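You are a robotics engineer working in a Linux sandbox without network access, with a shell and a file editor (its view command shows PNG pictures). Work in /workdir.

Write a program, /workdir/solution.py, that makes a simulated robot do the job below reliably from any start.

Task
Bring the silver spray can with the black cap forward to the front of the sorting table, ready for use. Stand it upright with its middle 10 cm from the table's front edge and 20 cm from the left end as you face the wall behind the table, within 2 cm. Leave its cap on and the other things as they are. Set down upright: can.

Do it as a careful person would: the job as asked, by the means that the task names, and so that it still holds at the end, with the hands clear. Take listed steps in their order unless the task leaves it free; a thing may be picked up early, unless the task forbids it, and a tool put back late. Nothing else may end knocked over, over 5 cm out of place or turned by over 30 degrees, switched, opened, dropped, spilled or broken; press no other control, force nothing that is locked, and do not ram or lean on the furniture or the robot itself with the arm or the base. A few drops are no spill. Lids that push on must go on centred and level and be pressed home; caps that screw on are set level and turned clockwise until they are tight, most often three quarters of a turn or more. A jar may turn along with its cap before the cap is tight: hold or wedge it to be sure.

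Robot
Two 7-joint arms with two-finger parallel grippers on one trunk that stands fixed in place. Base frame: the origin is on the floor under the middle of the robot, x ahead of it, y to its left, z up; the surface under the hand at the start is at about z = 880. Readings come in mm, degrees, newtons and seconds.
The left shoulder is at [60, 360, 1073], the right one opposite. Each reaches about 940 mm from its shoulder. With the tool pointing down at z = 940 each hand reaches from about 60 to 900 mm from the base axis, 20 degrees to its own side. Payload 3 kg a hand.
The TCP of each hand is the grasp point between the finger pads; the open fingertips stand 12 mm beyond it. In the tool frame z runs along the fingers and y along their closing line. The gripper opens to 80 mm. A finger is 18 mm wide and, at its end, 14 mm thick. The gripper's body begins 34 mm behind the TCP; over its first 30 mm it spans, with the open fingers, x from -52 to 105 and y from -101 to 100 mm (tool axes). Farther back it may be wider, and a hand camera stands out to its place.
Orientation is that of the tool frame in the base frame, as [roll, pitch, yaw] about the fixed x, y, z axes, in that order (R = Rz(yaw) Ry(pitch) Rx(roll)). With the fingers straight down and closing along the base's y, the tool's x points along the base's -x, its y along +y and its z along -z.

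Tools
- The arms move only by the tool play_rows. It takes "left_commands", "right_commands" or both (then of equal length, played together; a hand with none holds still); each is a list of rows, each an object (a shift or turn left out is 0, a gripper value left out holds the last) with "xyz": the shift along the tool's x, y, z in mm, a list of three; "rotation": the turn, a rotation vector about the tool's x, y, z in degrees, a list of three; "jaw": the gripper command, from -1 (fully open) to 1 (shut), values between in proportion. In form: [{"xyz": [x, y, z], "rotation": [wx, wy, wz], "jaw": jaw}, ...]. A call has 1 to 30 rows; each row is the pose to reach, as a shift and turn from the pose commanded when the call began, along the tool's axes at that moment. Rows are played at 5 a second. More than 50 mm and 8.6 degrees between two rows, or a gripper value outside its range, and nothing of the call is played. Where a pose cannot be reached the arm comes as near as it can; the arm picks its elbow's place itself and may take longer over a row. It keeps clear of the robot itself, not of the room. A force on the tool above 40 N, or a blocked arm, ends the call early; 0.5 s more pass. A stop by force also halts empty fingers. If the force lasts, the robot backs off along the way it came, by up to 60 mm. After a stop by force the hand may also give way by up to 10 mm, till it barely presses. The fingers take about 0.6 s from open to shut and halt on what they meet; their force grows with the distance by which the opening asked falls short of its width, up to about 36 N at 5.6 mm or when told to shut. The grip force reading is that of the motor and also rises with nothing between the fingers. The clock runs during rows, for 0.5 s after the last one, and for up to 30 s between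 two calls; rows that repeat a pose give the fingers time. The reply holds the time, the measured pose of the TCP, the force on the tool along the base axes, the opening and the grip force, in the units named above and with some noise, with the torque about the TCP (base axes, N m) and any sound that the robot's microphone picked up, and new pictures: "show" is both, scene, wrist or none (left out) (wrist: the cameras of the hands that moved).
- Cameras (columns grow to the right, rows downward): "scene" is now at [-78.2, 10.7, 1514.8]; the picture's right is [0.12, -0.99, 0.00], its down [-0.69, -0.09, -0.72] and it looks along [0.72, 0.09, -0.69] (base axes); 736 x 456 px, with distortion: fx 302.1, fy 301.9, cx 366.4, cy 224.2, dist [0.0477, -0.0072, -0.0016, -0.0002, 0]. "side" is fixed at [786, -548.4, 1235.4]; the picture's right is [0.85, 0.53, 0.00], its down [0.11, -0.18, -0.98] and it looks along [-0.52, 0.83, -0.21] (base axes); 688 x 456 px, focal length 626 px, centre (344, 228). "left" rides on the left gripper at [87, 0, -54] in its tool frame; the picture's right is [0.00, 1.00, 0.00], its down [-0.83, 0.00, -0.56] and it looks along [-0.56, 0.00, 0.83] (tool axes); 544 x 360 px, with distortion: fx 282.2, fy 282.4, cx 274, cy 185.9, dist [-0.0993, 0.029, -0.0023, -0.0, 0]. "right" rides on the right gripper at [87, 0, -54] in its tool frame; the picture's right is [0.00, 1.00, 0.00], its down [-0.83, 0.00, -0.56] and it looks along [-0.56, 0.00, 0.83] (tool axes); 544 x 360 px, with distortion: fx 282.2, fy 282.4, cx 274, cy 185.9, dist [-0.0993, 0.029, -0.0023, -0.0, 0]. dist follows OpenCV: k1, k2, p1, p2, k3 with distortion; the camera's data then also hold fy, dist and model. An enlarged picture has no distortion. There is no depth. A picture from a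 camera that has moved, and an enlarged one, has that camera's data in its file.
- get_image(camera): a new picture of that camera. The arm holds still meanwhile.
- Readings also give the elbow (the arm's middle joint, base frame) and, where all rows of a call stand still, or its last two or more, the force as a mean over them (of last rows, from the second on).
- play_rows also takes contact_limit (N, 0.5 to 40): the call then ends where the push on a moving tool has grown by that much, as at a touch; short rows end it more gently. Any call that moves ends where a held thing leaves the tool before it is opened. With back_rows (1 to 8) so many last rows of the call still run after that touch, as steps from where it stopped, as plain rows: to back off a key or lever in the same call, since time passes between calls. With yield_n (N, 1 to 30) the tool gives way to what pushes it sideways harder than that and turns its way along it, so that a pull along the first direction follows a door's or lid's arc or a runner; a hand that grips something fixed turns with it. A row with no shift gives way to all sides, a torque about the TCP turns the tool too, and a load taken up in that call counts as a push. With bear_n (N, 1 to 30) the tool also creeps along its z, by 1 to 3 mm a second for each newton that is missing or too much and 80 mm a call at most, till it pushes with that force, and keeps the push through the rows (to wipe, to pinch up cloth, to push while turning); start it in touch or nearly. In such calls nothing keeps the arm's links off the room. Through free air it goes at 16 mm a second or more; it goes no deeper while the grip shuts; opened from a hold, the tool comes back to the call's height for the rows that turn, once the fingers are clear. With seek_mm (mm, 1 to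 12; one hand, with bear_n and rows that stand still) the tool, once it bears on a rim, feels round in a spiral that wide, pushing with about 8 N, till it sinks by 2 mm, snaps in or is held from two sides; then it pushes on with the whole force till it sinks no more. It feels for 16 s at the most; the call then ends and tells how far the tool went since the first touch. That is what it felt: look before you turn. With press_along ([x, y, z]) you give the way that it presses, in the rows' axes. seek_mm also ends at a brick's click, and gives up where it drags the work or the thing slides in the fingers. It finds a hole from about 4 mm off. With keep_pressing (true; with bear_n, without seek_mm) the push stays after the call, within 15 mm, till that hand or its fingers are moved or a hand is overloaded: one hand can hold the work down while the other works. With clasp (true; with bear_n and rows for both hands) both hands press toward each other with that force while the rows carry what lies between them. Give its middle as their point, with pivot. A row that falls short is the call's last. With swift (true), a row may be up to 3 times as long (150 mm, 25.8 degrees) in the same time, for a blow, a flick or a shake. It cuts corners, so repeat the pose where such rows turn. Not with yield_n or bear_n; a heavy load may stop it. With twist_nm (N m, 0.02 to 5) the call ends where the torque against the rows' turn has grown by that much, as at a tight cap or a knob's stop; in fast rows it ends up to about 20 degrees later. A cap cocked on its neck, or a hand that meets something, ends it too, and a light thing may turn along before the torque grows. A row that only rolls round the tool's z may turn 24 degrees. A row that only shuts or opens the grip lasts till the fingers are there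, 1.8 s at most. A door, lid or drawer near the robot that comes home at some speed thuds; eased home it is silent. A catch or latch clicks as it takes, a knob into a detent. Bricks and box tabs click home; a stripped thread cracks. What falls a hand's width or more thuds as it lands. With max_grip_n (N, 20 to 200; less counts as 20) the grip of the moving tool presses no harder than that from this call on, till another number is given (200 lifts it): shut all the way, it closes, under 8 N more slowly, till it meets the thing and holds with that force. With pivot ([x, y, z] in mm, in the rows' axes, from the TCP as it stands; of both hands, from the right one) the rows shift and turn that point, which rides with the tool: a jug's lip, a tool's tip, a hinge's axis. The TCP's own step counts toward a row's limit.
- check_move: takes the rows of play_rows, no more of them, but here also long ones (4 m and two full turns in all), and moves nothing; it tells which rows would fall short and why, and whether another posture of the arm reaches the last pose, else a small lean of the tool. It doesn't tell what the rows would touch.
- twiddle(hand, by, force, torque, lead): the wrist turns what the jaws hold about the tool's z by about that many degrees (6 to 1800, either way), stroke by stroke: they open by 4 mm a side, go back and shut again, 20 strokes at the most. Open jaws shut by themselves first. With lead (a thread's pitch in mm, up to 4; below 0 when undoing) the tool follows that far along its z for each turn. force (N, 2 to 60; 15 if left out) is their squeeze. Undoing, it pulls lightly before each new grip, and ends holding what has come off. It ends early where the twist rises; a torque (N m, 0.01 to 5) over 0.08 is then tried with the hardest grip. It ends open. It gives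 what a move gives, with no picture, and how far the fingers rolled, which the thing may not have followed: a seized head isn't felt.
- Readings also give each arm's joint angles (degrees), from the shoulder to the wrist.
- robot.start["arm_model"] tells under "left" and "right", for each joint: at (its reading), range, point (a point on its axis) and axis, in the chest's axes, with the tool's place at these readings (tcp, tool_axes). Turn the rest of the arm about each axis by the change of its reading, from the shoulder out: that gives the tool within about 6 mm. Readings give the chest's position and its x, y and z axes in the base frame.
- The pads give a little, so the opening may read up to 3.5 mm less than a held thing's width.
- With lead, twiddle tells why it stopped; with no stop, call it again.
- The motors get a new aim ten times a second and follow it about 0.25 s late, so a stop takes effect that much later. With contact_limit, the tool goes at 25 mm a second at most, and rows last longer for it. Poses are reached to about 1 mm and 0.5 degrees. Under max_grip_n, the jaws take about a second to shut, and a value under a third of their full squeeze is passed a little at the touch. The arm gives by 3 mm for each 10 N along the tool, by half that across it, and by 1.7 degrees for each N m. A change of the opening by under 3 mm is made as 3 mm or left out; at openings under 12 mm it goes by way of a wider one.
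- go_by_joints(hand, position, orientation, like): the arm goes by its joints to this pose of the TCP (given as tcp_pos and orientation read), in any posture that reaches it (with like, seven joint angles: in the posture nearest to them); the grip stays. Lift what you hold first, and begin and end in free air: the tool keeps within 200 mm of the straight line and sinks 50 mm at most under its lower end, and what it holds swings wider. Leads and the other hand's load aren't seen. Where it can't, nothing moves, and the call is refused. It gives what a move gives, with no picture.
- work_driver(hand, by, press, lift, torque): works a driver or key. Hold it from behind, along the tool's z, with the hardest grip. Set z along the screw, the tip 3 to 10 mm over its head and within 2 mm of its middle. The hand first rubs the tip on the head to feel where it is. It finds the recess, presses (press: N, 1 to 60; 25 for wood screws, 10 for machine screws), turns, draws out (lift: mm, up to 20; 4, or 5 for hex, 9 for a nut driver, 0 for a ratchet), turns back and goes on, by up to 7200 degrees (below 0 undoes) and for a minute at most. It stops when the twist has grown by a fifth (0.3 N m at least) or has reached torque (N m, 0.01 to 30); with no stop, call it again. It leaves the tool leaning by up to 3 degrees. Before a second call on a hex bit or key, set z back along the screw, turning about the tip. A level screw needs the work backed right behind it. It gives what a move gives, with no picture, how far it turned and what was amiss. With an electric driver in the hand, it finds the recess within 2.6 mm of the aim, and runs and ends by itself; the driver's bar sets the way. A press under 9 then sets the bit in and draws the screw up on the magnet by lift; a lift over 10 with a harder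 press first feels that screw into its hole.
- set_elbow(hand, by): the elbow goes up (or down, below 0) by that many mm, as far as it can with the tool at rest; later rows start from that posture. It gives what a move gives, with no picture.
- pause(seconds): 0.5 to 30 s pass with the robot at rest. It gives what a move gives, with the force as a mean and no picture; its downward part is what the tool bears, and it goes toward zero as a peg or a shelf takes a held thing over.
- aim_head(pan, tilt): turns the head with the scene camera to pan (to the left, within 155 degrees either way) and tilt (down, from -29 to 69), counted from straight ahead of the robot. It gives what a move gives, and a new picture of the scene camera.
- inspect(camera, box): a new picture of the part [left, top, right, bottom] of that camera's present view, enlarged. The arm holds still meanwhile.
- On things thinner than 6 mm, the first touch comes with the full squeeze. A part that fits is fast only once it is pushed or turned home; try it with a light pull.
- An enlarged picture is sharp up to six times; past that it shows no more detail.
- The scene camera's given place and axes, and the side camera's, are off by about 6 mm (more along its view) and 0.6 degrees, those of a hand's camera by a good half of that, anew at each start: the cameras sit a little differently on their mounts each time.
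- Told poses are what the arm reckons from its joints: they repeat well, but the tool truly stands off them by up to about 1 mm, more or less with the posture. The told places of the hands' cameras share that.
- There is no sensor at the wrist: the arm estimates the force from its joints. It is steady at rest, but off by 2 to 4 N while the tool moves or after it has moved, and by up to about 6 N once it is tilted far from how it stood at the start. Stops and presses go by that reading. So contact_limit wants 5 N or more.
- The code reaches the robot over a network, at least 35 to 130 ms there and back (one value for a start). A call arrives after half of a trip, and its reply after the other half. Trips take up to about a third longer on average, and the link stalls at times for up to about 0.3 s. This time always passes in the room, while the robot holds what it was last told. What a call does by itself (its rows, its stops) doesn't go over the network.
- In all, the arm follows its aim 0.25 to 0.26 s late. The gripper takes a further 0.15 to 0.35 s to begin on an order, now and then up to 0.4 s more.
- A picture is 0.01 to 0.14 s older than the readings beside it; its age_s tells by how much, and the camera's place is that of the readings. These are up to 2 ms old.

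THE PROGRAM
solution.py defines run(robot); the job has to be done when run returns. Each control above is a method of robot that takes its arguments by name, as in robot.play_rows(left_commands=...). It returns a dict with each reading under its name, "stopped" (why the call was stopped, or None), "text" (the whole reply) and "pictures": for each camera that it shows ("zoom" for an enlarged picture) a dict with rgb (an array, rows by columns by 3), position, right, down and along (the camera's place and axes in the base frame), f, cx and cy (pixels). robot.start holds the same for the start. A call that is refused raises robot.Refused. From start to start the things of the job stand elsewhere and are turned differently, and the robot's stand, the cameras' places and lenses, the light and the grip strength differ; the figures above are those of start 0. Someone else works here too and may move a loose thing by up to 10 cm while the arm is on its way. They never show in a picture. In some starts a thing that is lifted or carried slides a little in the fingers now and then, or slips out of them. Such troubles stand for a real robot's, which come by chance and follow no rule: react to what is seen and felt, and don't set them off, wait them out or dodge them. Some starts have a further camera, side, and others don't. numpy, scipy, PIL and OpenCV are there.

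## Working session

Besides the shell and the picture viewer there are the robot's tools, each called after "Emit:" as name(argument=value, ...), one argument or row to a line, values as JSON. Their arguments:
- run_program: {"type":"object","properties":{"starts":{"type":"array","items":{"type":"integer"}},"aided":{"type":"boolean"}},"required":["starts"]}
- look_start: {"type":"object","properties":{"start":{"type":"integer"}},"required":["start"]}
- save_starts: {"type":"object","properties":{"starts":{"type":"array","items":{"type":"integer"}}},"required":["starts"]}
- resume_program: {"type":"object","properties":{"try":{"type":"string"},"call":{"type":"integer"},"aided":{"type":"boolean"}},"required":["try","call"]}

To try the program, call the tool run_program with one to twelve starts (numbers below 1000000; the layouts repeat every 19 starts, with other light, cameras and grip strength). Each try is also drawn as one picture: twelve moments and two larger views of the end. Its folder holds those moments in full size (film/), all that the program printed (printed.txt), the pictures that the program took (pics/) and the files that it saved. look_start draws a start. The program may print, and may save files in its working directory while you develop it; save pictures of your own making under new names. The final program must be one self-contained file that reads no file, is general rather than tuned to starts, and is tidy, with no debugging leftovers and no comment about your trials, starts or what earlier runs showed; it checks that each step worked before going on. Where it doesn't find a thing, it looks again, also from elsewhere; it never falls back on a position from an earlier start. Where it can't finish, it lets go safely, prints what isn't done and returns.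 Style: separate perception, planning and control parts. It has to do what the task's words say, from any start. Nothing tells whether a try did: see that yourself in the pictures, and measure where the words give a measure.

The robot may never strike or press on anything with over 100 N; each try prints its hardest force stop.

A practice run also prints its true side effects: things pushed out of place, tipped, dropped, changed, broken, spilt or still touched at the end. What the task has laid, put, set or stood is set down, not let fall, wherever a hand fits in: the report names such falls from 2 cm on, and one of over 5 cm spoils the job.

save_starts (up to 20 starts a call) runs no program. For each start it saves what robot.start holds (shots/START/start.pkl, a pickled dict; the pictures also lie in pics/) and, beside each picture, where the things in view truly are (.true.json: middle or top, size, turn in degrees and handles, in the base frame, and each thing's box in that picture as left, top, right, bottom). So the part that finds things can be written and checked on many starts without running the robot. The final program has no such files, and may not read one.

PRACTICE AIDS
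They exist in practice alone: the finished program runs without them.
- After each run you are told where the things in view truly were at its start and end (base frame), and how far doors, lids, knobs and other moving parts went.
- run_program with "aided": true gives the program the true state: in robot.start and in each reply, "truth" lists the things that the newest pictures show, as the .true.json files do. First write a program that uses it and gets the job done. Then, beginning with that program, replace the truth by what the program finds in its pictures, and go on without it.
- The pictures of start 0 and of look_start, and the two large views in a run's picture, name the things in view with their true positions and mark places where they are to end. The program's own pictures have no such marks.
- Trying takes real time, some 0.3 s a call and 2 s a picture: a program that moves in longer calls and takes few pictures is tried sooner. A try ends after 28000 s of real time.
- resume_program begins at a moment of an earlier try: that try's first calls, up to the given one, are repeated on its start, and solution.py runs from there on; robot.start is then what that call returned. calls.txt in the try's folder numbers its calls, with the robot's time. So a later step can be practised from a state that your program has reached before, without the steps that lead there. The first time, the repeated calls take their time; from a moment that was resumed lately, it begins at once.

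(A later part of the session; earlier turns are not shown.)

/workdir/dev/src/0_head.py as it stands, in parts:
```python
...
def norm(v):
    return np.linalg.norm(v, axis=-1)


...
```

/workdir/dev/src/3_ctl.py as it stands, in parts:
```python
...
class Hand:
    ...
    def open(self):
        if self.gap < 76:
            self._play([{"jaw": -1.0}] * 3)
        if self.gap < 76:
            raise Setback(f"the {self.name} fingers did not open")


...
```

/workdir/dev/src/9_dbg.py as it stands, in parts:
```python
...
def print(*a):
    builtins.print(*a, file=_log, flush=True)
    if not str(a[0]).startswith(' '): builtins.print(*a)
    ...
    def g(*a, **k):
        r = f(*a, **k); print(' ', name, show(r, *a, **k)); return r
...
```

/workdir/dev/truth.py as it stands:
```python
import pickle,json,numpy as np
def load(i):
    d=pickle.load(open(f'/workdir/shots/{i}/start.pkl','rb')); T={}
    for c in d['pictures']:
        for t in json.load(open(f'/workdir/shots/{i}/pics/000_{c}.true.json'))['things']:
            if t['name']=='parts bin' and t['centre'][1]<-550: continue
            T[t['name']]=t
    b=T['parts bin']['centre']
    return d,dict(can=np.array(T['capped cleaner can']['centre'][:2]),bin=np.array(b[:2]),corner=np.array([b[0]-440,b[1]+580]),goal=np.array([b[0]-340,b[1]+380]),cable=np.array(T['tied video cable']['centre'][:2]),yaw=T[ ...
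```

Emit:
run_program(
  starts=[39,41,42,43,45,46,47,48,49,50,53,55],
  aided=true,
)

```text
start 39: the program ran to its end; ended at 64 s after 55 calls; force stops 0; side effects: none; picture: runs/009_start39/film.png
truly, at the start (base frame, mm): capped cleaner can middle [651.0, 23.0, 962.0], turned -1.0 degrees; sorting table top [610.0, -550.0, 880.0], turned 180.0 degrees; tied video cable middle [452.0, -270.0, 889.0], turned -100.0 degrees; can cap middle [651.0, 23.0, 1063.0], turned -1.0 degrees; parts bin middle [730.0, -430.0, 950.0], turned -90.0 degrees; laptop battery middle [410.0, -550.0, 890.0], turned -75.0 degrees
truly, at the end (base frame, mm): capped cleaner can middle [387.0, -51.0, 962.0], turned -1.0 degrees; laptop battery middle [410.0, -550.0, 890.0], turned -75.0 degrees; tied video cable middle [452.0, -270.0, 889.0], turned -100.0 degrees
Done: the can stands 2 mm from its place, with its cap on.
END [388.8 -51.  880. ] (array([387., -51., 962.]), 0)

start 41: the program ran to its end; ended at 55 s after 46 calls; force stops 0; side effects: none; picture: runs/009_start41/film.png
truly, at the start (base frame, mm): capped cleaner can middle [451.0, -18.0, 962.0], turned -148.0 degrees; sorting table top [610.0, -550.0, 880.0], turned -180.0 degrees; can cap middle [451.0, -18.0, 1063.0], turned -148.0 degrees; tied video cable middle [420.0, -179.0, 889.0], turned -100.0 degrees; parts bin middle [730.0, -430.0, 950.0], turned -90.0 degrees; laptop battery middle [410.0, -550.0, 890.0], turned -75.0 degrees
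truly, at the end (base frame, mm): capped cleaner can middle [393.0, -49.0, 962.0], turned -148.0 degrees; sorting table top [610.0, -550.0, 880.0], turned -180.0 degrees; laptop battery middle [410.0, -550.0, 890.0], turned -75.0 degrees
Done: the can stands 5 mm from its place, with its cap on.
END [390.9 -49.6 880. ] (array([393., -49., 962.]), 0)

start 42: the program ran to its end; ended at 68 s after 63 calls; force stops 0; side effects: none; picture: runs/009_start42/film.png
truly, at the start (base frame, mm): capped cleaner can middle [815.0, 74.0, 962.0], turned -18.0 degrees; sorting table top [610.0, -500.0, 880.0], turned 180.0 degrees; parts bin middle [730.0, -380.0, 950.0], turned -90.0 degrees; tied video cable middle [420.0, -260.0, 889.0], turned -100.0 degrees; can cap middle [815.0, 74.0, 1063.0], turned -18.0 degrees; laptop battery middle [410.0, -500.0, 890.0], turned -75.0 degrees
truly, at the end (base frame, mm): capped cleaner can middle [388.0, -2.0, 962.0], turned -18.0 degrees; sorting table top [610.0, -500.0, 880.0], turned 180.0 degrees; laptop battery middle [410.0, -500.0, 890.0], turned -75.0 degrees; tied video cable middle [420.0, -260.0, 889.0], turned -100.0 degrees
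Done: the can stands 2 mm from its place, with its cap on.
END [389.   -1.7 880. ] (array([388.,  -2., 962.]), 0)

start 43: the program ran to its end; ended at 142 s after 125 calls; force stops 0; side effects: none; picture: runs/009_start43/film.png
truly, at the start (base frame, mm): capped cleaner can middle [550.0, 73.0, 962.0], turned -20.0 degrees; sorting table top [660.0, -500.0, 880.0], turned -180.0 degrees; can cap middle [550.0, 73.0, 1063.0], turned -20.0 degrees; parts bin middle [780.0, -380.0, 950.0], turned -90.0 degrees; tied video cable middle [408.0, -220.0, 889.0], turned -100.0 degrees; laptop battery middle [460.0, -500.0, 890.0], turned -75.0 degrees
truly, at the end (base frame, mm): capped cleaner can middle [439.0, -2.0, 962.0], turned -33.0 degrees; sorting table top [660.0, -500.0, 880.0], turned -180.0 degrees; laptop battery middle [460.0, -500.0, 890.0], turned -75.0 degrees
Setback: the can has slid in the fingers.
Setback: the can has slid in the fingers.
Setback: the can has slid in the fingers.
Done: the can stands 4 mm from its place, with its cap on.
END [437.3  -2.1 880. ] (array([439.,  -2., 962.]), 0)

start 45: the program ran to its end; ended at 55 s after 50 calls; force stops 0; side effects: none; picture: runs/009_start45/film.png
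truly, at the start (base frame, mm): capped cleaner can middle [490.0, 38.0, 962.0], turned 135.0 degrees; can cap middle [490.0, 38.0, 1063.0], turned 135.0 degrees; tied video cable middle [420.0, -240.0, 889.0], turned -100.0 degrees; parts bin middle [730.0, -430.0, 950.0], turned -90.0 degrees; laptop battery middle [410.0, -550.0, 890.0], turned -75.0 degrees
truly, at the end (base frame, mm): capped cleaner can middle [393.0, -52.0, 962.0], turned 134.0 degrees; laptop battery middle [410.0, -550.0, 890.0], turned -75.0 degrees
Done: the can stands 7 mm from its place, with its cap on.
END [389.  -51.6 880. ] (array([393., -52., 962.]), 0)

start 46: the program ran to its end; ended at 56 s after 51 calls; force stops 0; side effects: none; picture: runs/009_start46/film.png
truly, at the start (base frame, mm): capped cleaner can middle [484.0, -156.0, 962.0], turned -70.0 degrees; can cap middle [484.0, -156.0, 1063.0], turned -70.0 degrees; tied video cable middle [420.0, -290.0, 889.0], turned -100.0 degrees; parts bin middle [730.0, -380.0, 950.0], turned -90.0 degrees; laptop battery middle [410.0, -500.0, 890.0], turned -75.0 degrees
truly, at the end (base frame, mm): capped cleaner can middle [387.0, -1.0, 962.0], turned -70.0 degrees; laptop battery middle [410.0, -500.0, 890.0], turned -75.0 degrees; tied video cable middle [420.0, -290.0, 889.0], turned -100.0 degrees
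Done: the can stands 2 mm from its place, with its cap on.
END [388.6  -1.9 880. ] (array([387.,  -1., 962.]), 0)

start 47: the program ran to its end; ended at 175 s after 159 calls; force stops 0; side effects: none; picture: runs/009_start47/film.png
truly, at the start (base frame, mm): capped cleaner can middle [787.0, 104.0, 962.0], turned 132.0 degrees; sorting table top [660.0, -450.0, 880.0], turned 180.0 degrees; tied video cable middle [412.0, -170.0, 889.0], turned -100.0 degrees; can cap middle [787.0, 104.0, 1063.0], turned 132.0 degrees; laptop battery middle [460.0, -450.0, 890.0], turned -75.0 degrees; parts bin middle [780.0, -330.0, 950.0], turned -90.0 degrees
truly, at the end (base frame, mm): capped cleaner can middle [440.0, 48.0, 962.0], turned 165.0 degrees; sorting table top [660.0, -450.0, 880.0], turned 180.0 degrees; laptop battery middle [460.0, -450.0, 890.0], turned -75.0 degrees
Setback: the can has slid in the fingers.
Setback: the can has slid in the fingers.
Setback: the can has slid in the fingers.
Setback: the can has slid in the fingers.
Done: the can stands 4 mm from its place, with its cap on.
END [436.7  48.4 880. ] (array([440.,  48., 962.]), 0)

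start 48: the program ran to its end; ended at 61 s after 58 calls; force stops 0; side effects: none; picture: runs/009_start48/film.png
truly, at the start (base frame, mm): capped cleaner can middle [712.0, 7.0, 962.0], turned -22.0 degrees; sorting table top [610.0, -500.0, 880.0], turned 180.0 degrees; can cap middle [712.0, 7.0, 1063.0], turned -22.0 degrees; tied video cable middle [420.0, -143.0, 889.0], turned -100.0 degrees; parts bin middle [730.0, -380.0, 950.0], turned -90.0 degrees; laptop battery middle [410.0, -500.0, 890.0], turned -75.0 degrees
truly, at the end (base frame, mm): capped cleaner can middle [391.0, 0.0, 962.0], turned -21.0 degrees; sorting table top [610.0, -500.0, 880.0], turned 180.0 degrees; laptop battery middle [410.0, -500.0, 890.0], turned -75.0 degrees
Done: the can stands 1 mm from its place, with its cap on.
END [391.8  -0.6 880. ] (array([391.,   0., 962.]), 0)

start 49: the program ran to its end; ended at 62 s after 59 calls; force stops 0; side effects: none; picture: runs/009_start49/film.png
truly, at the start (base frame, mm): capped cleaner can middle [703.0, -58.0, 962.0], turned 23.0 degrees; sorting table top [610.0, -450.0, 880.0], turned -180.0 degrees; can cap middle [703.0, -58.0, 1063.0], turned 23.0 degrees; parts bin middle [730.0, -330.0, 950.0], turned -90.0 degrees; tied video cable middle [420.0, -107.0, 889.0], turned -100.0 degrees; laptop battery middle [410.0, -450.0, 890.0], turned -75.0 degrees
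truly, at the end (base frame, mm): capped cleaner can middle [387.0, 50.0, 962.0], turned -26.0 degrees; laptop battery middle [410.0, -450.0, 890.0], turned -75.0 degrees
Done: the can stands 4 mm from its place, with its cap on.
END [388.6  50.2 880. ] (array([387.,  50., 962.]), 0)

start 50: the program ran to its end; ended at 90 s after 80 calls; force stops 0; side effects: none; picture: runs/009_start50/film.png
truly, at the start (base frame, mm): capped cleaner can middle [622.0, 46.0, 962.0], turned 4.0 degrees; can cap middle [622.0, 46.0, 1063.0], turned 4.0 degrees; tied video cable middle [420.0, -120.0, 889.0], turned -100.0 degrees; parts bin middle [730.0, -380.0, 950.0], turned -90.0 degrees; laptop battery middle [410.0, -500.0, 890.0], turned -75.0 degrees
truly, at the end (base frame, mm): capped cleaner can middle [389.0, -2.0, 962.0], turned 2.0 degrees; laptop battery middle [410.0, -500.0, 890.0], turned -75.0 degrees
Setback: the can has slid in the fingers.
Done: the can stands 3 mm from its place, with its cap on.
END [389.3  -2.6 880. ] (array([389.,  -2., 962.]), 0)

start 53: the program ran to its end; ended at 58 s after 48 calls; force stops 0; side effects: none; picture: runs/009_start53/film.png
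truly, at the start (base frame, mm): capped cleaner can middle [451.0, 17.0, 962.0], turned -173.0 degrees; sorting table top [610.0, -500.0, 880.0], turned 180.0 degrees; parts bin middle [730.0, -380.0, 950.0], turned -90.0 degrees; can cap middle [451.0, 17.0, 1063.0], turned -173.0 degrees; tied video cable middle [350.0, -220.0, 889.0], turned -100.0 degrees; laptop battery middle [410.0, -500.0, 890.0], turned -75.0 degrees
truly, at the end (base frame, mm): capped cleaner can middle [388.0, -2.0, 962.0], turned -170.0 degrees; laptop battery middle [410.0, -500.0, 890.0], turned -75.0 degrees
Setback: the can is not where it was seen before.
Done: the can stands 3 mm from its place, with its cap on.
END [388.1  -0.9 880. ] (array([388.,  -2., 962.]), 0)

start 55: the program ran to its end; ended at 57 s after 53 calls; force stops 0; side effects: none; picture: runs/009_start55/film.png
truly, at the start (base frame, mm): capped cleaner can middle [591.0, -211.0, 962.0], turned -146.0 degrees; sorting table top [660.0, -550.0, 880.0], turned -180.0 degrees; can cap middle [591.0, -211.0, 1063.0], turned -146.0 degrees; laptop battery middle [460.0, -550.0, 890.0], turned -75.0 degrees; tied video cable middle [392.0, -270.0, 889.0], turned -100.0 degrees; parts bin middle [780.0, -430.0, 950.0], turned -90.0 degrees
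truly, at the end (base frame, mm): capped cleaner can middle [442.0, -51.0, 962.0], turned -146.0 degrees; sorting table top [660.0, -550.0, 880.0], turned -180.0 degrees; laptop battery middle [460.0, -550.0, 890.0], turned -75.0 degrees; tied video cable middle [392.0, -270.0, 889.0], turned -100.0 degrees
Done: the can stands 1 mm from its place, with its cap on.
END [441.  -51.3 880. ] (array([442., -51., 962.]), 0)
```

```bash
cd /workdir/runs; for s in 43 47 50; do echo == $s; grep -E "fit_held|Setback|plan_grip|stopped in" 009_start$s/log.txt | cut -c1-150 | sed 's/np.float64//g' | awk '/Setback/{print p2; print p1; print; getline; print; next} {p2=p1; p1=$0}'; done; echo; head -32 009_start53/log.txt | cut -c1-170
```

```text
== 43
  fit_held_can ('[492.9  36.  990.4] tilt 0.4 s 0.72 err [ 0.9 -0.   1.4] truetilt 1', array([-109.4,   -1.2,    4.2]), 63.3)
  fit_held_can ('[477.9  20.8 965.1] tilt 4.1 s 0.77 err [ 0.9 -0.2  1.1] truetilt 4', array([-135.8,   -6.9,   21. ]), 63.6)
Setback: the can has slid in the fingers.
      39.4 l R [ 469.4   23.6 1017.8] [  20.    3.   37.  145. -113.   73.  -28.] [1.1, -1.1, -0.4] 63.6 clr 84 stopped in row 4 (left hand): the forc
  fit_held_can ('[480.9  23.8 963.1] tilt 0.7 s 0.74 err [ 0.9 -0.2  0.1] truetilt 0', array([-110.3,    0.4,    6.1]), 63.3)
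  fit_held_can ('[477.1  23.5 967.7] tilt 0.6 s 0.69 err [-0.9  0.5  0.7] truetilt 0', array([-132.5,    0.6,    0. ]), 63.0)
Setback: the can has slid in the fingers.
      68.7 l R [ 476.9   23.  1013.6] [  16.    4.   39.  146. -122.   75.  -27.] [2.1, -1.5, -0.5] 63.0 clr 76 stopped in row 5 (left hand): the forc
  fit_held_can ('[476.8  23.1 989.7] tilt 0.3 s 0.73 err [-0.2  0.1  0.7] truetilt 0', array([-109.5,   -0.4,    1.7]), 63.0)
  fit_held_can ('[456.4   9.5 963.8] tilt 1.0 s 0.68 err [-1.6  0.5  0.8] truetilt 1', array([-137.3,   -0.8,   -0.5]), 65.1)
Setback: the can has slid in the fingers.
      99.2 l R [ 453.1    9.  1018.6] [  20.    4.   40.  147. -118.   78.  -27.] [2.1, -1.9, -1.3] 62.7 clr 80 stopped in row 4 (left hand): the forc
== 47
  fit_held_can ('[788.1 103.7 962.9] tilt 0.6 s 0.77 err [ 1.1 -0.3 -0.1] truetilt 0', array([-110.5,    0.2,    5.3]), 63.4)
  fit_held_can ('[782.3 104.1 963.5] tilt 1.3 s 0.70 err [-1.7  1.1  0.5] truetilt 0', array([-136.6,   -1.2,   -3.3]), 63.0)
Setback: the can has slid in the fingers.
      35.8 l R [ 783.1  104.5 1017.1] [  31.   30.   -8.  104. -147.   47.  -19.] [-0.4, 0.0, -3.9] 63.0 clr 79 stopped in row 5 (left hand): the forc
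  fit_held_can ('[780.7 105.  960.7] tilt 2.1 s 0.75 err [-2.3  0.  -2.3] truetilt 0', array([-112. ,   -0.2,   -2.3]), 62.8)
  fit_held_can ('[780.7 105.6 963.5] tilt 1.3 s 0.82 err [-0.3  0.6  0.5] truetilt 2', array([-137.4,   -1.3,    2. ]), 63.2)
Setback: the can has slid in the fingers.
      63.0 l R [ 779.9  105.9 1017.9] [  32.   30.   -9.  105. -148.   48.  -18.] [0.5, 0.6, -0.8] 63.2 clr 79 stopped in row 4 (left hand): the force
  fit_held_can ('[700.8  93.2 988. ] tilt 0.3 s 0.75 err [-0.2  0.2 -0. ] truetilt 0', array([-110.1,   -0.1,    2.6]), 62.6)
  fit_held_can ('[676.6  88.9 962.9] tilt 0.7 s 0.77 err [ 1.6  0.9 -0.1] truetilt 0', array([-137.5,   -1. ,   14.9]), 62.6)
Setback: the can has slid in the fingers.
      95.9 l R [ 663.9   87.5 1018. ] [  38.   17.   -6.  125. -134.   59.  -25.] [-0.5, 0.1, -2.0] 62.5 clr 81 stopped in row 4 (left hand): the forc
  fit_held_can ('[633.4  82.5 988.8] tilt 0.3 s 0.76 err [-0.6  0.5 -1.2] truetilt 1', array([-110.2,   -1. ,   -0.6]), 62.9)
  fit_held_can ('[594.4  75.6 963. ] tilt 0.5 s 0.83 err [-0.6  0.6 -0. ] truetilt 0', array([-136.5,   -1.1,   -1.9]), 63.6)
Setback: the can has slid in the fingers.
      127.8 l R [ 592.3   75.4 1016.8] [  47.   11.   -7.  136. -130.   68.  -24.] [-0.5, 1.8, -1.5] 62.6 clr 75 stopped in row 4 (left hand): the for
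== 50
  fit_held_can ('[506.2  21.5 988.9] tilt 0.3 s 0.75 err [ 0.2  0.5 -0.1] truetilt 1', array([-110.1,   -0. ,    2.8]), 63.2)
  fit_held_can ('[471.1  13.7 962.8] tilt 0.3 s 0.80 err [ 0.1 -0.3 -0.2] truetilt 1', array([-138.5,   -0.5,    7.2]), 63.6)
Setback: the can has slid in the fingers.
      43.4 l R [ 464.6   13.8 1018.5] [  32.    3.   26.  146. -118.   76.  -27.] [0.4, -0.7, -0.2] 63.6 clr 80 stopped in row 4 (left hand): the forc

  rough_table [263.3 175.7 880. ] 1.00 deg depth inf bins inf -inf
      1.5 r R [ 604.  -297.2 1170.1] [  5.  -3.   2. 107.   0.  76.   6.] [-1.0, 0.2, -0.8] 80.0 None   
      3.9 r J [ 421.  -469.3 1280.2] [ -0. -32. -12. 118.  -6.  93. -11.] [-0.7, -0.2, -0.5] 80.0 None  off 1 
      5.4 l J [ 384.3   97.7 1190.6] [ 21.  -7.   8. 108.  18. 108.  31.] [2.1, 1.8, 1.0] 80.0 None  off 0 
  measure_corner [288.8 199.5 880. ] -0.19 deg depth inf bins inf -inf
      7.7 l J [ 578.   -21.5 1270. ] [32. 21.  6. 61. -2. 99. 37.] [1.4, 0.2, 1.2] 80.0 None  off 2 
  measure_surroundings [288.8 199.5 880. ] -0.19 deg depth 638 bins 279 -427
  find_standing_can [ 942.3 -247.   936.7] tilt 0.0 s 0.39 err [ 491.3 -264.   -25.3] truetilt 0
  find_standing_can [425.2   8.  962.5] tilt 0.0 s 0.79 err [-25.8  -9.    0.5] truetilt 0
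  plan_grip ('left', 68, 0, array([ 44., -37.,  38., 155., -80.,  66., -55.]))
  plan_grip ('right', 69, 0, array([ 65., -27.,  22., 152., -86.,  80., -53.]))
      14.5 r J [ 419.9 -470.1 1279.9] [ -2. -31. -10. 118.  -5.  93. -11.] [-0.1, 0.3, -0.2] 80.0 clr 209  off 0 
      16.6 l J [ 420.2  -30.7 1250.4] [ 38.  -8.  22. 108. -41.  82.  -9.] [1.0, -1.0, 2.8] 80.0 clr 138  off 0 
      18.7 l J [ 272.3    8.9 1175.1] [ 44. -38.  38. 156. -80.  66. -55.] [1.3, -1.1, 0.9] 80.0 clr 56  off 0 
  fit_standing_can [453.3  18.4 961.9] tilt 0.0 s 0.77 err [ 2.3  1.4 -0.1] truetilt 0
Setback: the can is not where it was seen before.
  find_standing_can [452.9  18.5 962.3] tilt 0.0 s 0.77 err [1.9 1.5 0.3] truetilt 0
  plan_grip ('left', 71, 0, array([ 38., -39.,  38., 156., -83.,  60., -54.]))
  plan_grip ('right', 69, 0, array([ 75., -22.,   8., 150., -92.,  82., -52.]))
      24.2 r J [ 419.9 -470.1 1279.8] [ -2. -31. -10. 118.  -5.  93. -11.] [-0.4, 0.3, -0.9] 80.0 clr 209  off 0 
      25.1 l J [ 299.6   18.4 1174.7] [ 38. -39.  38. 156. -83.  60. -54.] [0.0, -0.2, 0.2] 80.0 clr 84  off 0 
  fit_standing_can [453.1  18.6 961.6] tilt 0.0 s 0.77 err [ 2.1  1.6 -0.4] truetilt 0
      28.0 l R [300.4  20.3 989.4] [ 25.  -1.  59. 157. -96.  86. -23.] [0.4, -0.2, 1.7] 80.0 clr 62   
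  fit_standing_can [452.5  16.6 962.7] tilt 0.0 s 0.74 err [ 1.5 -0.4  0.7] truetilt 0
      29.6 l R [339.8  17.2 990. ] [  22.    1.   55.  156. -103.   85.  -24.] [-1.2, 0.2, 0.9] 80.0 clr 51   
  fit_standing_can [452.1  16.9 962.8] tilt 0.0 s 0.73 err [ 1.1 -0.1  0.8] truetilt 0
      31.0 l R [373.7  17.4 989.8] [  19.    3.   52.  154. -109.   84.  -24.] [-2.1, -0.7, 1.7] 80.0 clr 51   
  fit_standing_can [452.6  17.1 962.5] tilt 0.0 s 0.72 err [1.6 0.1 0.5] truetilt 0
      32.5 l R [404.5  17.5 989.9] [  17.    5.   49.  152. -114.   83.  -24.] [-1.4, -1.0, 1.0] 80.0 clr 52   
  fit_standing_can [453.   17.  962.6] tilt 0.0 s 0.74 err [ 2.  -0.   0.6] truetilt 0
      33.9 l R [429.9  17.3 989.8] [  15.    7.   47.  150. -117.   83.  -25.] [-2.3, 0.4, 0.2] 80.0 clr 52   
  fit_standing_can [453.   17.  962.3] tilt 0.0 s 0.70 err [ 2.  -0.   0.3] truetilt 0
```

View /workdir/runs/009_start47/film.png

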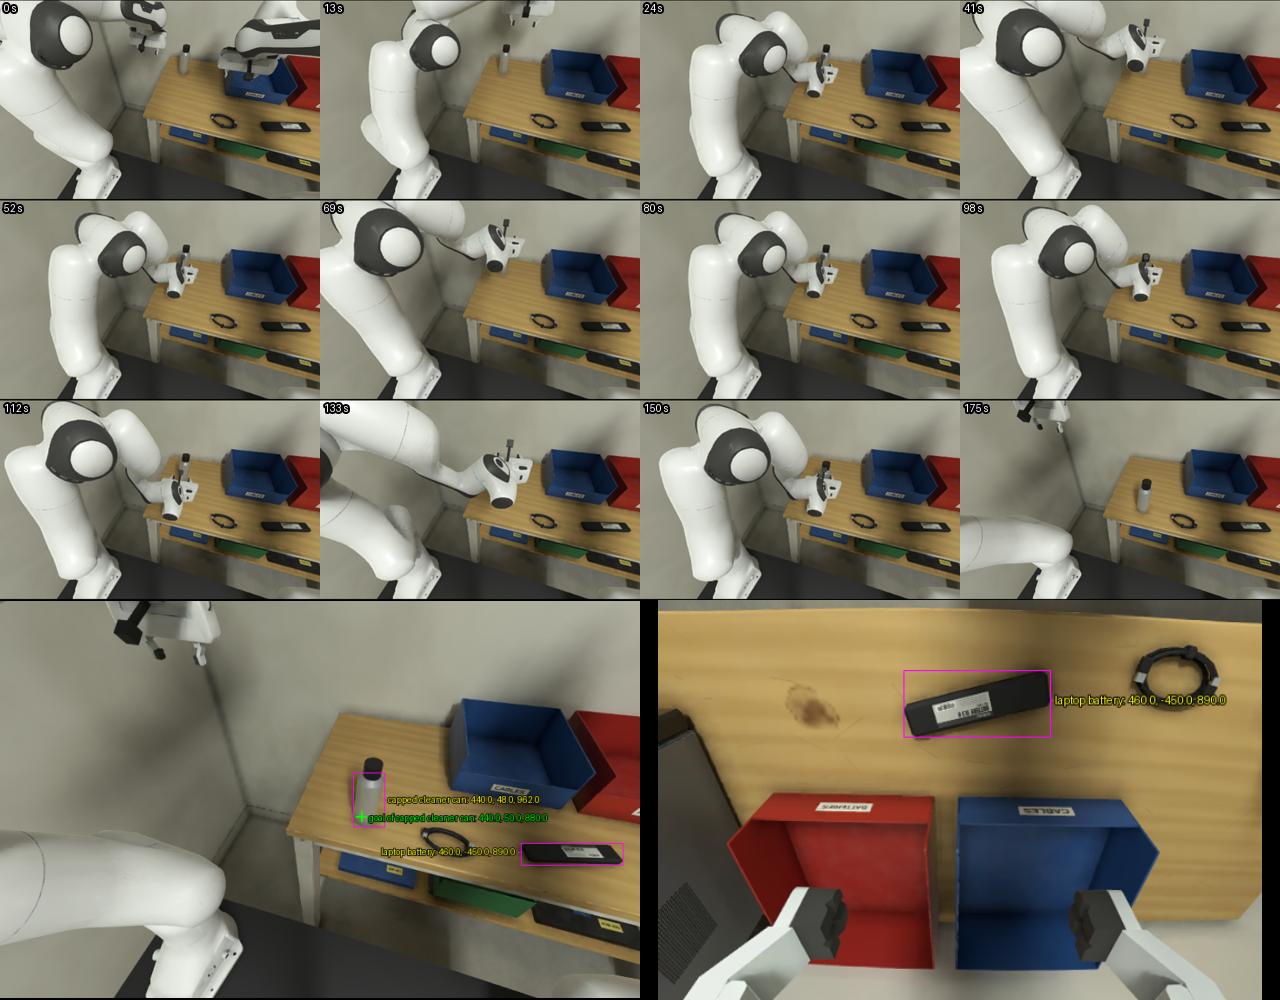

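```bash
cd /workdir/dev; cat > summ.py <<'E'
import sys,re,glob,numpy as np
from truth import load
np.set_printoptions(precision=0,suppress=True,linewidth=200)
G={i:load(i)[1] for i in range(19)}
def vec(s): return np.array([float(x) for x in s.split()])
for pat in sys.argv[1:]:
  for d in sorted(glob.glob(f'/workdir/runs/{pat}*'),key=lambda d:(d.split('/')[-1][:3],int(d.split('start')[-1]))):
    n=int(d.split('start')[-1]); g=G[n%19]
    try: L=open(d+'/log.txt').read()
    except: continue
    c=re.findall(r'measure_surroundings \[(.*?)\] (\S+) deg depth (\S+) bins (\S+) (\S+)',L)
    s=f'{n:6d} L{n%19:<2d}'
    if c: c=c[-1]; s+=f' corner{vec(c[0])[:2]-g["corner"]} {c[1]} d{c[2]} b{c[3]} {c[4]}'
    F=[(k,vec(a),float(sc),vec(e)) for k,a,sc,e in re.findall(r'(find_standing_can|fit_standing_can|fit_held_can) \(?\'?\[(.*?)\] tilt \S+ s (\S+) err \[(.*?)\]',L)]
    good=[f for f in F if np.linalg.norm(f[3][:2])<40]; bad=[f for f in F if not np.linalg.norm(f[3][:2])<40]
    held=[f for f in F if f[0]=='fit_held_can']
    if held: s+=f' moved{(held[0][1]-held[0][3])[:2]-g["can"]}'
    if good: s+=f' minS {min(f[2] for f in good):.2f}'
    if bad: s+=f' falseS {max(f[2] for f in bad):.2f}'
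    clr=[int(x) for x in re.findall(r'clr (-?\d+)',L)]; off=[int(x) for x in re.findall(r'off (\d+)',L)]
    s+=f' clr {min(clr or [0])} off {max(off or [0])}'
    tt=[int(x) for x in re.findall(r'truetilt (\d+)',L)]
    s+=f' tilt {max(tt or [0])}'
    sb=re.findall(r'Setback: (.*)',L); sl=sum('slid' in x for x in sb)
    s+=f' slides {sl}'
    e=re.findall(r'END .*array\(\[(.*?)\]',L)
    if e: s+=f' END{vec(e[0].replace(","," "))[:2]-g["goal"]}'
    s+=' '+('' if 'Done' in L else 'NOT DONE')+' | '.join(x[:70] for x in sb if 'slid' not in x)
    print(s)
E
python3 summ.py 008 009
```

```text
     0 L0  corner[-2. -1.] -0.11 d637 b279 -429 moved[0. 0.] minS 0.71 clr 51 off 29 tilt 1 slides 0 END[-1. -3.] 
     2 L2  corner[-2. -3.] 0.60 d640 b277 -435 moved[-1.  0.] minS 0.67 clr 29 off 4 tilt 1 slides 0 END[-1. -2.] 
     6 L6  corner[-2. -2.] 0.50 d636 b279 -435 moved[-1.  0.] minS 0.65 clr 29 off 13 tilt 2 slides 1 END[ 1. -2.] 
    13 L13 corner[-4. -3.] 0.79 d635 b277 -435 moved[0. 0.] minS 0.69 clr 43 off 2 tilt 1 slides 0 END[-1. -4.] 
    14 L14 corner[-6. -4.] 0.34 d632 b277 -433 moved[0. 0.] minS 0.67 clr 45 off 3 tilt 1 slides 0 END[-6. -5.] 
    16 L16 corner[-1. -3.] 0.63 d638 b277 -433 moved[0. 0.] minS 0.67 clr 41 off 7 tilt 2 slides 0 END[ 2. -2.] 
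    39 L1  corner[-3. -2.] 0.40 d637 b277 -433 moved[ 0. -1.] minS 0.72 clr 51 off 3 tilt 1 slides 0 END[-3. -1.] 
    41 L3  corner[-1. -1.] 0.56 d638 b277 -433 moved[0. 0.] minS 0.71 falseS 0.40 clr 50 off 5 tilt 1 slides 0 END[3. 1.] 
    42 L4  corner[-3. -3.] 0.56 d635 b277 -435 moved[0. 0.] minS 0.71 clr 51 off 5 tilt 1 slides 0 END[-2. -2.] 
    43 L5  corner[-4. -3.] 0.45 d633 b277 -435 moved[0. 0.] minS 0.68 clr 52 off 4 tilt 4 slides 3 END[-1. -2.] 
    45 L7  corner[-3. -3.] 0.67 d638 b277 -435 moved[0. 0.] minS 0.67 clr 52 off 7 tilt 2 slides 0 END[ 3. -2.] 
    46 L8  corner[-2. -2.] 0.26 d637 b279 -433 moved[0. 0.] minS 0.66 falseS 0.31 clr 44 off 6 tilt 1 slides 0 END[-3. -1.] 
    47 L9  corner[-5. -2.] 0.42 d633 b277 -435 moved[0. 0.] minS 0.62 clr 50 off 5 tilt 2 slides 4 END[ 0. -2.] 
    48 L10 corner[-1. -2.] 0.85 d639 b277 -437 moved[0. 0.] minS 0.65 clr 50 off 7 tilt 1 slides 0 END[1. 0.] 
    49 L11 corner[-2. -0.] 0.22 d639 b279 -433 moved[-1.  0.] minS 0.70 clr 52 off 11 tilt 1 slides 0 END[-3.  0.] 
    50 L12 corner[-4. -4.] 0.93 d632 b275 -437 moved[0. 0.] minS 0.68 clr 50 off 2 tilt 1 slides 1 END[-1. -2.] 
    53 L15 corner[-1. -0.] -0.19 d638 b279 -427 moved[0. 0.] minS 0.58 falseS 0.39 clr 51 off 2 tilt 1 slides 0 END[-2. -2.] the can is not where it was seen before.
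    55 L17 corner[-2. -3.] 0.82 d637 b277 -437 moved[0. 0.] minS 0.72 clr 42 off 5 tilt 1 slides 0 END[ 2. -1.] 
```

Emit:
run_program(
  starts=[56,101,202,303,404,505,606,707,808,909,1010,1111],
  aided=true,
)

```text
start 56: the program ran to its end; ended at 93 s after 84 calls; force stops 0; side effects: none; picture: runs/010_start56/film.png
truly, at the start (base frame, mm): capped cleaner can middle [755.0, -212.0, 962.0], turned 93.0 degrees; tied video cable middle [470.0, -181.0, 889.0], turned -100.0 degrees; can cap middle [755.0, -212.0, 1063.0], turned 93.0 degrees; laptop battery middle [460.0, -550.0, 890.0], turned -75.0 degrees
truly, at the end (base frame, mm): capped cleaner can middle [438.0, -53.0, 962.0], turned 95.0 degrees; laptop battery middle [460.0, -550.0, 890.0], turned -75.0 degrees
Setback: the can has slid in the fingers.
Done: the can stands 3 mm from its place, with its cap on.
END [437.5 -50.7 880. ] (array([438., -53., 962.]), 0)

start 101: the program ran to its end; ended at 188 s after 167 calls; force stops 0; side effects: none; picture: runs/010_start101/film.png
truly, at the start (base frame, mm): capped cleaner can middle [927.0, -21.0, 962.0], turned -168.0 degrees; tied video cable middle [470.0, -130.0, 889.0], turned -100.0 degrees; laptop battery middle [460.0, -500.0, 890.0], turned -75.0 degrees; can cap middle [927.0, -21.0, 1063.0], turned -168.0 degrees; parts bin middle [780.0, -380.0, 950.0], turned -90.0 degrees
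truly, at the end (base frame, mm): capped cleaner can middle [441.0, 1.0, 962.0], turned -165.0 degrees; laptop battery middle [460.0, -500.0, 890.0], turned -75.0 degrees
Setback: the can has slid in the fingers.
Setback: the can has slid in the fingers.
Setback: the can has slid in the fingers.
Setback: the can has slid in the fingers.
Done: the can stands 4 mm from its place, with its cap on.
END [440.6  -1.8 880. ] (array([441.,   1., 962.]), 0)

start 202: the program ran to its end; ended at 63 s after 53 calls; force stops 0; side effects: none; picture: runs/010_start202/film.png
truly, at the start (base frame, mm): capped cleaner can middle [622.0, 46.0, 962.0], turned 4.0 degrees; sorting table top [610.0, -500.0, 880.0], turned 180.0 degrees; can cap middle [622.0, 46.0, 1063.0], turned 4.0 degrees; tied video cable middle [420.0, -120.0, 889.0], turned -100.0 degrees; parts bin middle [730.0, -380.0, 950.0], turned -90.0 degrees; laptop battery middle [410.0, -500.0, 890.0], turned -75.0 degrees
truly, at the end (base frame, mm): capped cleaner can middle [391.0, 0.0, 962.0], turned 3.0 degrees; laptop battery middle [410.0, -500.0, 890.0], turned -75.0 degrees
Done: the can stands 2 mm from its place, with its cap on.
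END [391.2  -0.2 880. ] (array([391.,   0., 962.]), 0)

start 303: the program ran to its end; ended at 69 s after 59 calls; force stops 0; side effects: none; picture: runs/010_start303/film.png
truly, at the start (base frame, mm): capped cleaner can middle [755.0, -212.0, 962.0], turned 94.0 degrees; can cap middle [755.0, -212.0, 1063.0], turned 94.0 degrees; laptop battery middle [460.0, -550.0, 890.0], turned -75.0 degrees; parts bin middle [780.0, -430.0, 950.0], turned -90.0 degrees; tied video cable middle [470.0, -181.0, 889.0], turned -100.0 degrees
truly, at the end (base frame, mm): capped cleaner can middle [438.0, -50.0, 962.0], turned 79.0 degrees; laptop battery middle [460.0, -550.0, 890.0], turned -75.0 degrees
Done: the can stands 2 mm from its place, with its cap on.
END [437.8 -51.1 880. ] (array([438., -50., 962.]), 0)

start 404: the program ran to its end; ended at 139 s after 123 calls; force stops 0; side effects: none; picture: runs/010_start404/film.png
truly, at the start (base frame, mm): capped cleaner can middle [550.0, 73.0, 962.0], turned -20.0 degrees; can cap middle [550.0, 73.0, 1063.0], turned -20.0 degrees; tied video cable middle [408.0, -220.0, 889.0], turned -100.0 degrees; parts bin middle [780.0, -380.0, 950.0], turned -90.0 degrees; laptop battery middle [460.0, -500.0, 890.0], turned -75.0 degrees
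truly, at the end (base frame, mm): capped cleaner can middle [436.0, -4.0, 962.0], turned -23.0 degrees; laptop battery middle [460.0, -500.0, 890.0], turned -75.0 degrees
Setback: the can has slid in the fingers.
Setback: the can has slid in the fingers.
Setback: the can has slid in the fingers.
Done: the can stands 2 mm from its place, with its cap on.
END [437.7  -3.  880. ] (array([436.,  -4., 962.]), 0)

start 505: the program ran to its end; ended at 64 s after 58 calls; force stops 0; side effects: none; picture: runs/010_start505/film.png
truly, at the start (base frame, mm): capped cleaner can middle [703.0, -58.0, 962.0], turned 23.0 degrees; can cap middle [703.0, -58.0, 1063.0], turned 23.0 degrees; tied video cable middle [420.0, -107.0, 889.0], turned -100.0 degrees; parts bin middle [730.0, -330.0, 950.0], turned -90.0 degrees; laptop battery middle [410.0, -450.0, 890.0], turned -75.0 degrees
truly, at the end (base frame, mm): capped cleaner can middle [389.0, 48.0, 962.0], turned -27.0 degrees; laptop battery middle [410.0, -450.0, 890.0], turned -75.0 degrees
Done: the can stands 4 mm from its place, with its cap on.
END [389.5  50.5 880. ] (array([389.,  48., 962.]), 0)

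start 606: the program ran to its end; ended at 61 s after 54 calls; force stops 0; side effects: none; picture: runs/010_start606/film.png
truly, at the start (base frame, mm): capped cleaner can middle [591.0, -211.0, 962.0], turned -146.0 degrees; can cap middle [591.0, -211.0, 1063.0], turned -146.0 degrees; tied video cable middle [392.0, -270.0, 889.0], turned -100.0 degrees; laptop battery middle [460.0, -550.0, 890.0], turned -75.0 degrees; parts bin middle [780.0, -430.0, 950.0], turned -90.0 degrees
truly, at the end (base frame, mm): capped cleaner can middle [439.0, -51.0, 962.0], turned -131.0 degrees; laptop battery middle [460.0, -550.0, 890.0], turned -75.0 degrees; tied video cable middle [392.0, -270.0, 889.0], turned -100.0 degrees
Done: the can stands 3 mm from its place, with its cap on.
END [437.6 -51.6 880. ] (array([439., -51., 962.]), 0)

start 707: the program ran to its end; ended at 67 s after 62 calls; force stops 0; side effects: none; picture: runs/010_start707/film.png
truly, at the start (base frame, mm): capped cleaner can middle [815.0, 74.0, 962.0], turned -18.0 degrees; tied video cable middle [420.0, -260.0, 889.0], turned -100.0 degrees; can cap middle [815.0, 74.0, 1063.0], turned -18.0 degrees; parts bin middle [730.0, -380.0, 950.0], turned -90.0 degrees
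truly, at the end (base frame, mm): capped cleaner can middle [391.0, -4.0, 962.0], turned -18.0 degrees; laptop battery middle [410.0, -500.0, 890.0], turned -75.0 degrees; tied video cable middle [420.0, -260.0, 889.0], turned -100.0 degrees
Done: the can stands 2 mm from its place, with its cap on.
END [389.4  -2.1 880. ] (array([391.,  -4., 962.]), 0)

start 808: the program ran to its end; ended at 62 s after 58 calls; force stops 0; side effects: none; picture: runs/010_start808/film.png
truly, at the start (base frame, mm): capped cleaner can middle [712.0, 7.0, 962.0], turned -22.0 degrees; sorting table top [610.0, -500.0, 880.0], turned -180.0 degrees; can cap middle [712.0, 7.0, 1063.0], turned -22.0 degrees; parts bin middle [730.0, -380.0, 950.0], turned -90.0 degrees; tied video cable middle [420.0, -143.0, 889.0], turned -100.0 degrees; laptop battery middle [410.0, -500.0, 890.0], turned -75.0 degrees
truly, at the end (base frame, mm): capped cleaner can middle [383.0, -1.0, 962.0], turned -22.0 degrees; laptop battery middle [410.0, -500.0, 890.0], turned -75.0 degrees
Done: the can stands 2 mm from its place, with its cap on.
END [385.6  -1.4 880. ] (array([383.,  -1., 962.]), 0)

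start 909: the program ran to its end; ended at 69 s after 65 calls; force stops 0; side effects: none; picture: runs/010_start909/film.png
truly, at the start (base frame, mm): capped cleaner can middle [876.0, -48.0, 962.0], turned -77.0 degrees; sorting table top [610.0, -500.0, 880.0], turned 180.0 degrees; parts bin middle [730.0, -380.0, 950.0], turned -90.0 degrees; tied video cable middle [420.0, -302.0, 889.0], turned -100.0 degrees; can cap middle [876.0, -48.0, 1063.0], turned -77.0 degrees; laptop battery middle [410.0, -500.0, 890.0], turned -75.0 degrees
truly, at the end (base frame, mm): capped cleaner can middle [388.0, -2.0, 962.0], turned -77.0 degrees; sorting table top [610.0, -500.0, 880.0], turned 180.0 degrees; laptop battery middle [410.0, -500.0, 890.0], turned -75.0 degrees; tied video cable middle [420.0, -302.0, 889.0], turned -100.0 degrees
Done: the can stands 5 mm from its place, with its cap on.
END [387.8  -2.1 880. ] (array([388.,  -2., 962.]), 0)

start 1010: the program ran to its end; ended at 55 s after 47 calls; force stops 0; side effects: none; picture: runs/010_start1010/film.png
truly, at the start (base frame, mm): capped cleaner can middle [451.0, -18.0, 962.0], turned -148.0 degrees; tied video cable middle [420.0, -179.0, 889.0], turned -100.0 degrees; can cap middle [451.0, -18.0, 1063.0], turned -148.0 degrees; parts bin middle [730.0, -430.0, 950.0], turned -90.0 degrees; laptop battery middle [410.0, -550.0, 890.0], turned -75.0 degrees
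truly, at the end (base frame, mm): capped cleaner can middle [392.0, -53.0, 962.0], turned -148.0 degrees; laptop battery middle [410.0, -550.0, 890.0], turned -75.0 degrees
Done: the can stands 8 mm from its place, with its cap on.
END [387.6 -52.1 880. ] (array([392., -53., 962.]), 0)

start 1111: the program ran to its end; ended at 66 s after 58 calls; force stops 0; side effects: none; picture: runs/010_start1111/film.png
truly, at the start (base frame, mm): capped cleaner can middle [787.0, 104.0, 962.0], turned 132.0 degrees; sorting table top [660.0, -450.0, 880.0], turned -180.0 degrees; tied video cable middle [412.0, -170.0, 889.0], turned -100.0 degrees; can cap middle [787.0, 104.0, 1063.0], turned 132.0 degrees; parts bin middle [780.0, -330.0, 950.0], turned -90.0 degrees; laptop battery middle [460.0, -450.0, 890.0], turned -75.0 degrees
truly, at the end (base frame, mm): capped cleaner can middle [437.0, 49.0, 962.0], turned 147.0 degrees; sorting table top [660.0, -450.0, 880.0], turned -180.0 degrees; laptop battery middle [460.0, -450.0, 890.0], turned -75.0 degrees
Done: the can stands 1 mm from its place, with its cap on.
END [439.5  49.3 880. ] (array([437.,  49., 962.]), 0)
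```

```bash
cd /workdir/dev; python3 summ.py 010; head -12 ../runs/008_start0/log.txt | cut -c1-150
```

```text
    56 L18 corner[-4. -2.] 0.45 d637 b277 -431 moved[0. 0.] minS 0.70 clr 38 off 5 tilt 1 slides 1 END[-2. -3.] 
   101 L6  corner[-2. -3.] 0.86 d638 b277 -437 moved[0. 0.] minS 0.52 clr 12 off 5 tilt 1 slides 4 END[1. 1.] 
   202 L12 corner[-1. -1.] 0.50 d638 b279 -433 moved[ 0. -1.] minS 0.72 clr 50 off 2 tilt 1 slides 0 END[1. 0.] 
   303 L18 corner[-4. -2.] 0.48 d633 b277 -433 moved[0. 0.] minS 0.71 clr 40 off 5 tilt 1 slides 0 END[-2.  0.] 
   404 L5  corner[-2. -3.] 0.06 d635 b279 -431 moved[ 0. -1.] minS 0.70 clr 51 off 11 tilt 2 slides 3 END[-4. -4.] 
   505 L11 corner[-3. -1.] 0.74 d635 b277 -433 moved[1. 0.] minS 0.71 clr 51 off 11 tilt 2 slides 0 END[-1. -2.] 
   606 L17 corner[-4. -3.] 0.57 d633 b275 -435 moved[-1. -1.] minS 0.70 clr 39 off 7 tilt 1 slides 0 END[-1. -1.] 
   707 L4  corner[-1. -2.] 0.16 d639 b279 -431 moved[0. 0.] minS 0.63 clr 50 off 5 tilt 1 slides 0 END[ 1. -4.] 
   808 L10 corner[-5. -2.] 0.28 d636 b279 -431 moved[0. 0.] minS 0.70 clr 52 off 7 tilt 1 slides 0 END[-7. -1.] 
   909 L16 corner[-3. -3.] 0.30 d635 b277 -433 moved[ 0. -1.] minS 0.64 clr 33 off 4 tilt 1 slides 0 END[-2. -2.] 
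  1010 L3  corner[-2. -2.] -0.00 d636 b277 -431 moved[0. 0.] minS 0.70 falseS 0.30 clr 50 off 6 tilt 1 slides 0 END[ 2. -3.] 
  1111 L9  corner[-1. -1.] 0.23 d637 b279 -431 moved[0. 0.] minS 0.72 clr 51 off 8 tilt 1 slides 0 END[-3. -1.] 
  rough_table [327.8 196.2 880. ] 1.00 deg depth inf bins inf -inf
      1.9 r J [ 419.4 -470.4 1280.2] [  1. -32. -12. 118.  -6.  93. -11.] [-1.5, 0.7, 0.1] 80.0 None  off 0 
      3.1 l R [ 577.6  206.7 1170.1] [ 12.  -4.   4. 109.   0.  75.  16.] [-1.7, 0.4, -2.7] 80.0 None   
      4.8 l J [ 449.1  117.9 1189.7] [ 16.   2.   9.  98.  15. 111.  27.] [-3.2, 0.3, -3.7] 80.0 None  off 29 
  measure_corner [338.5 198.7 880. ] -0.11 deg depth inf bins inf -inf
      7.0 l J [ 602.9   -5.5 1270.5] [ 32.  24.   3.  56.  -1. 100.  34.] [-2.4, -1.1, -1.4] 80.0 None  off 2 
  measure_surroundings [338.5 198.7 880. ] -0.11 deg depth 637 bins 279 -429
  find_standing_can [520.7  31.  956.7] tilt 0.0 s 0.80 err [ 0.7  2.  -5.3] truetilt 0
  plan_grip ('left', 68, 0, array([ 30., -34.,  33., 155., -96.,  55., -48.]))
  plan_grip ('right', 69, 0, array([ 18., -27.,  49., 145., -91.,  57., -48.]))
      12.5 r J [ 419.9 -470.3 1279.9] [ -2. -32. -10. 118.  -5.  93. -11.] [-0.8, 1.4, -0.6] 80.0 clr 209  off 0 
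      14.7 l J [ 520.8   26.6 1267.9] [ 31.  -5.  18. 106. -48.  77.  -7.] [1.9, -1.1, -2.6] 80.0 clr 208  off 0 
```

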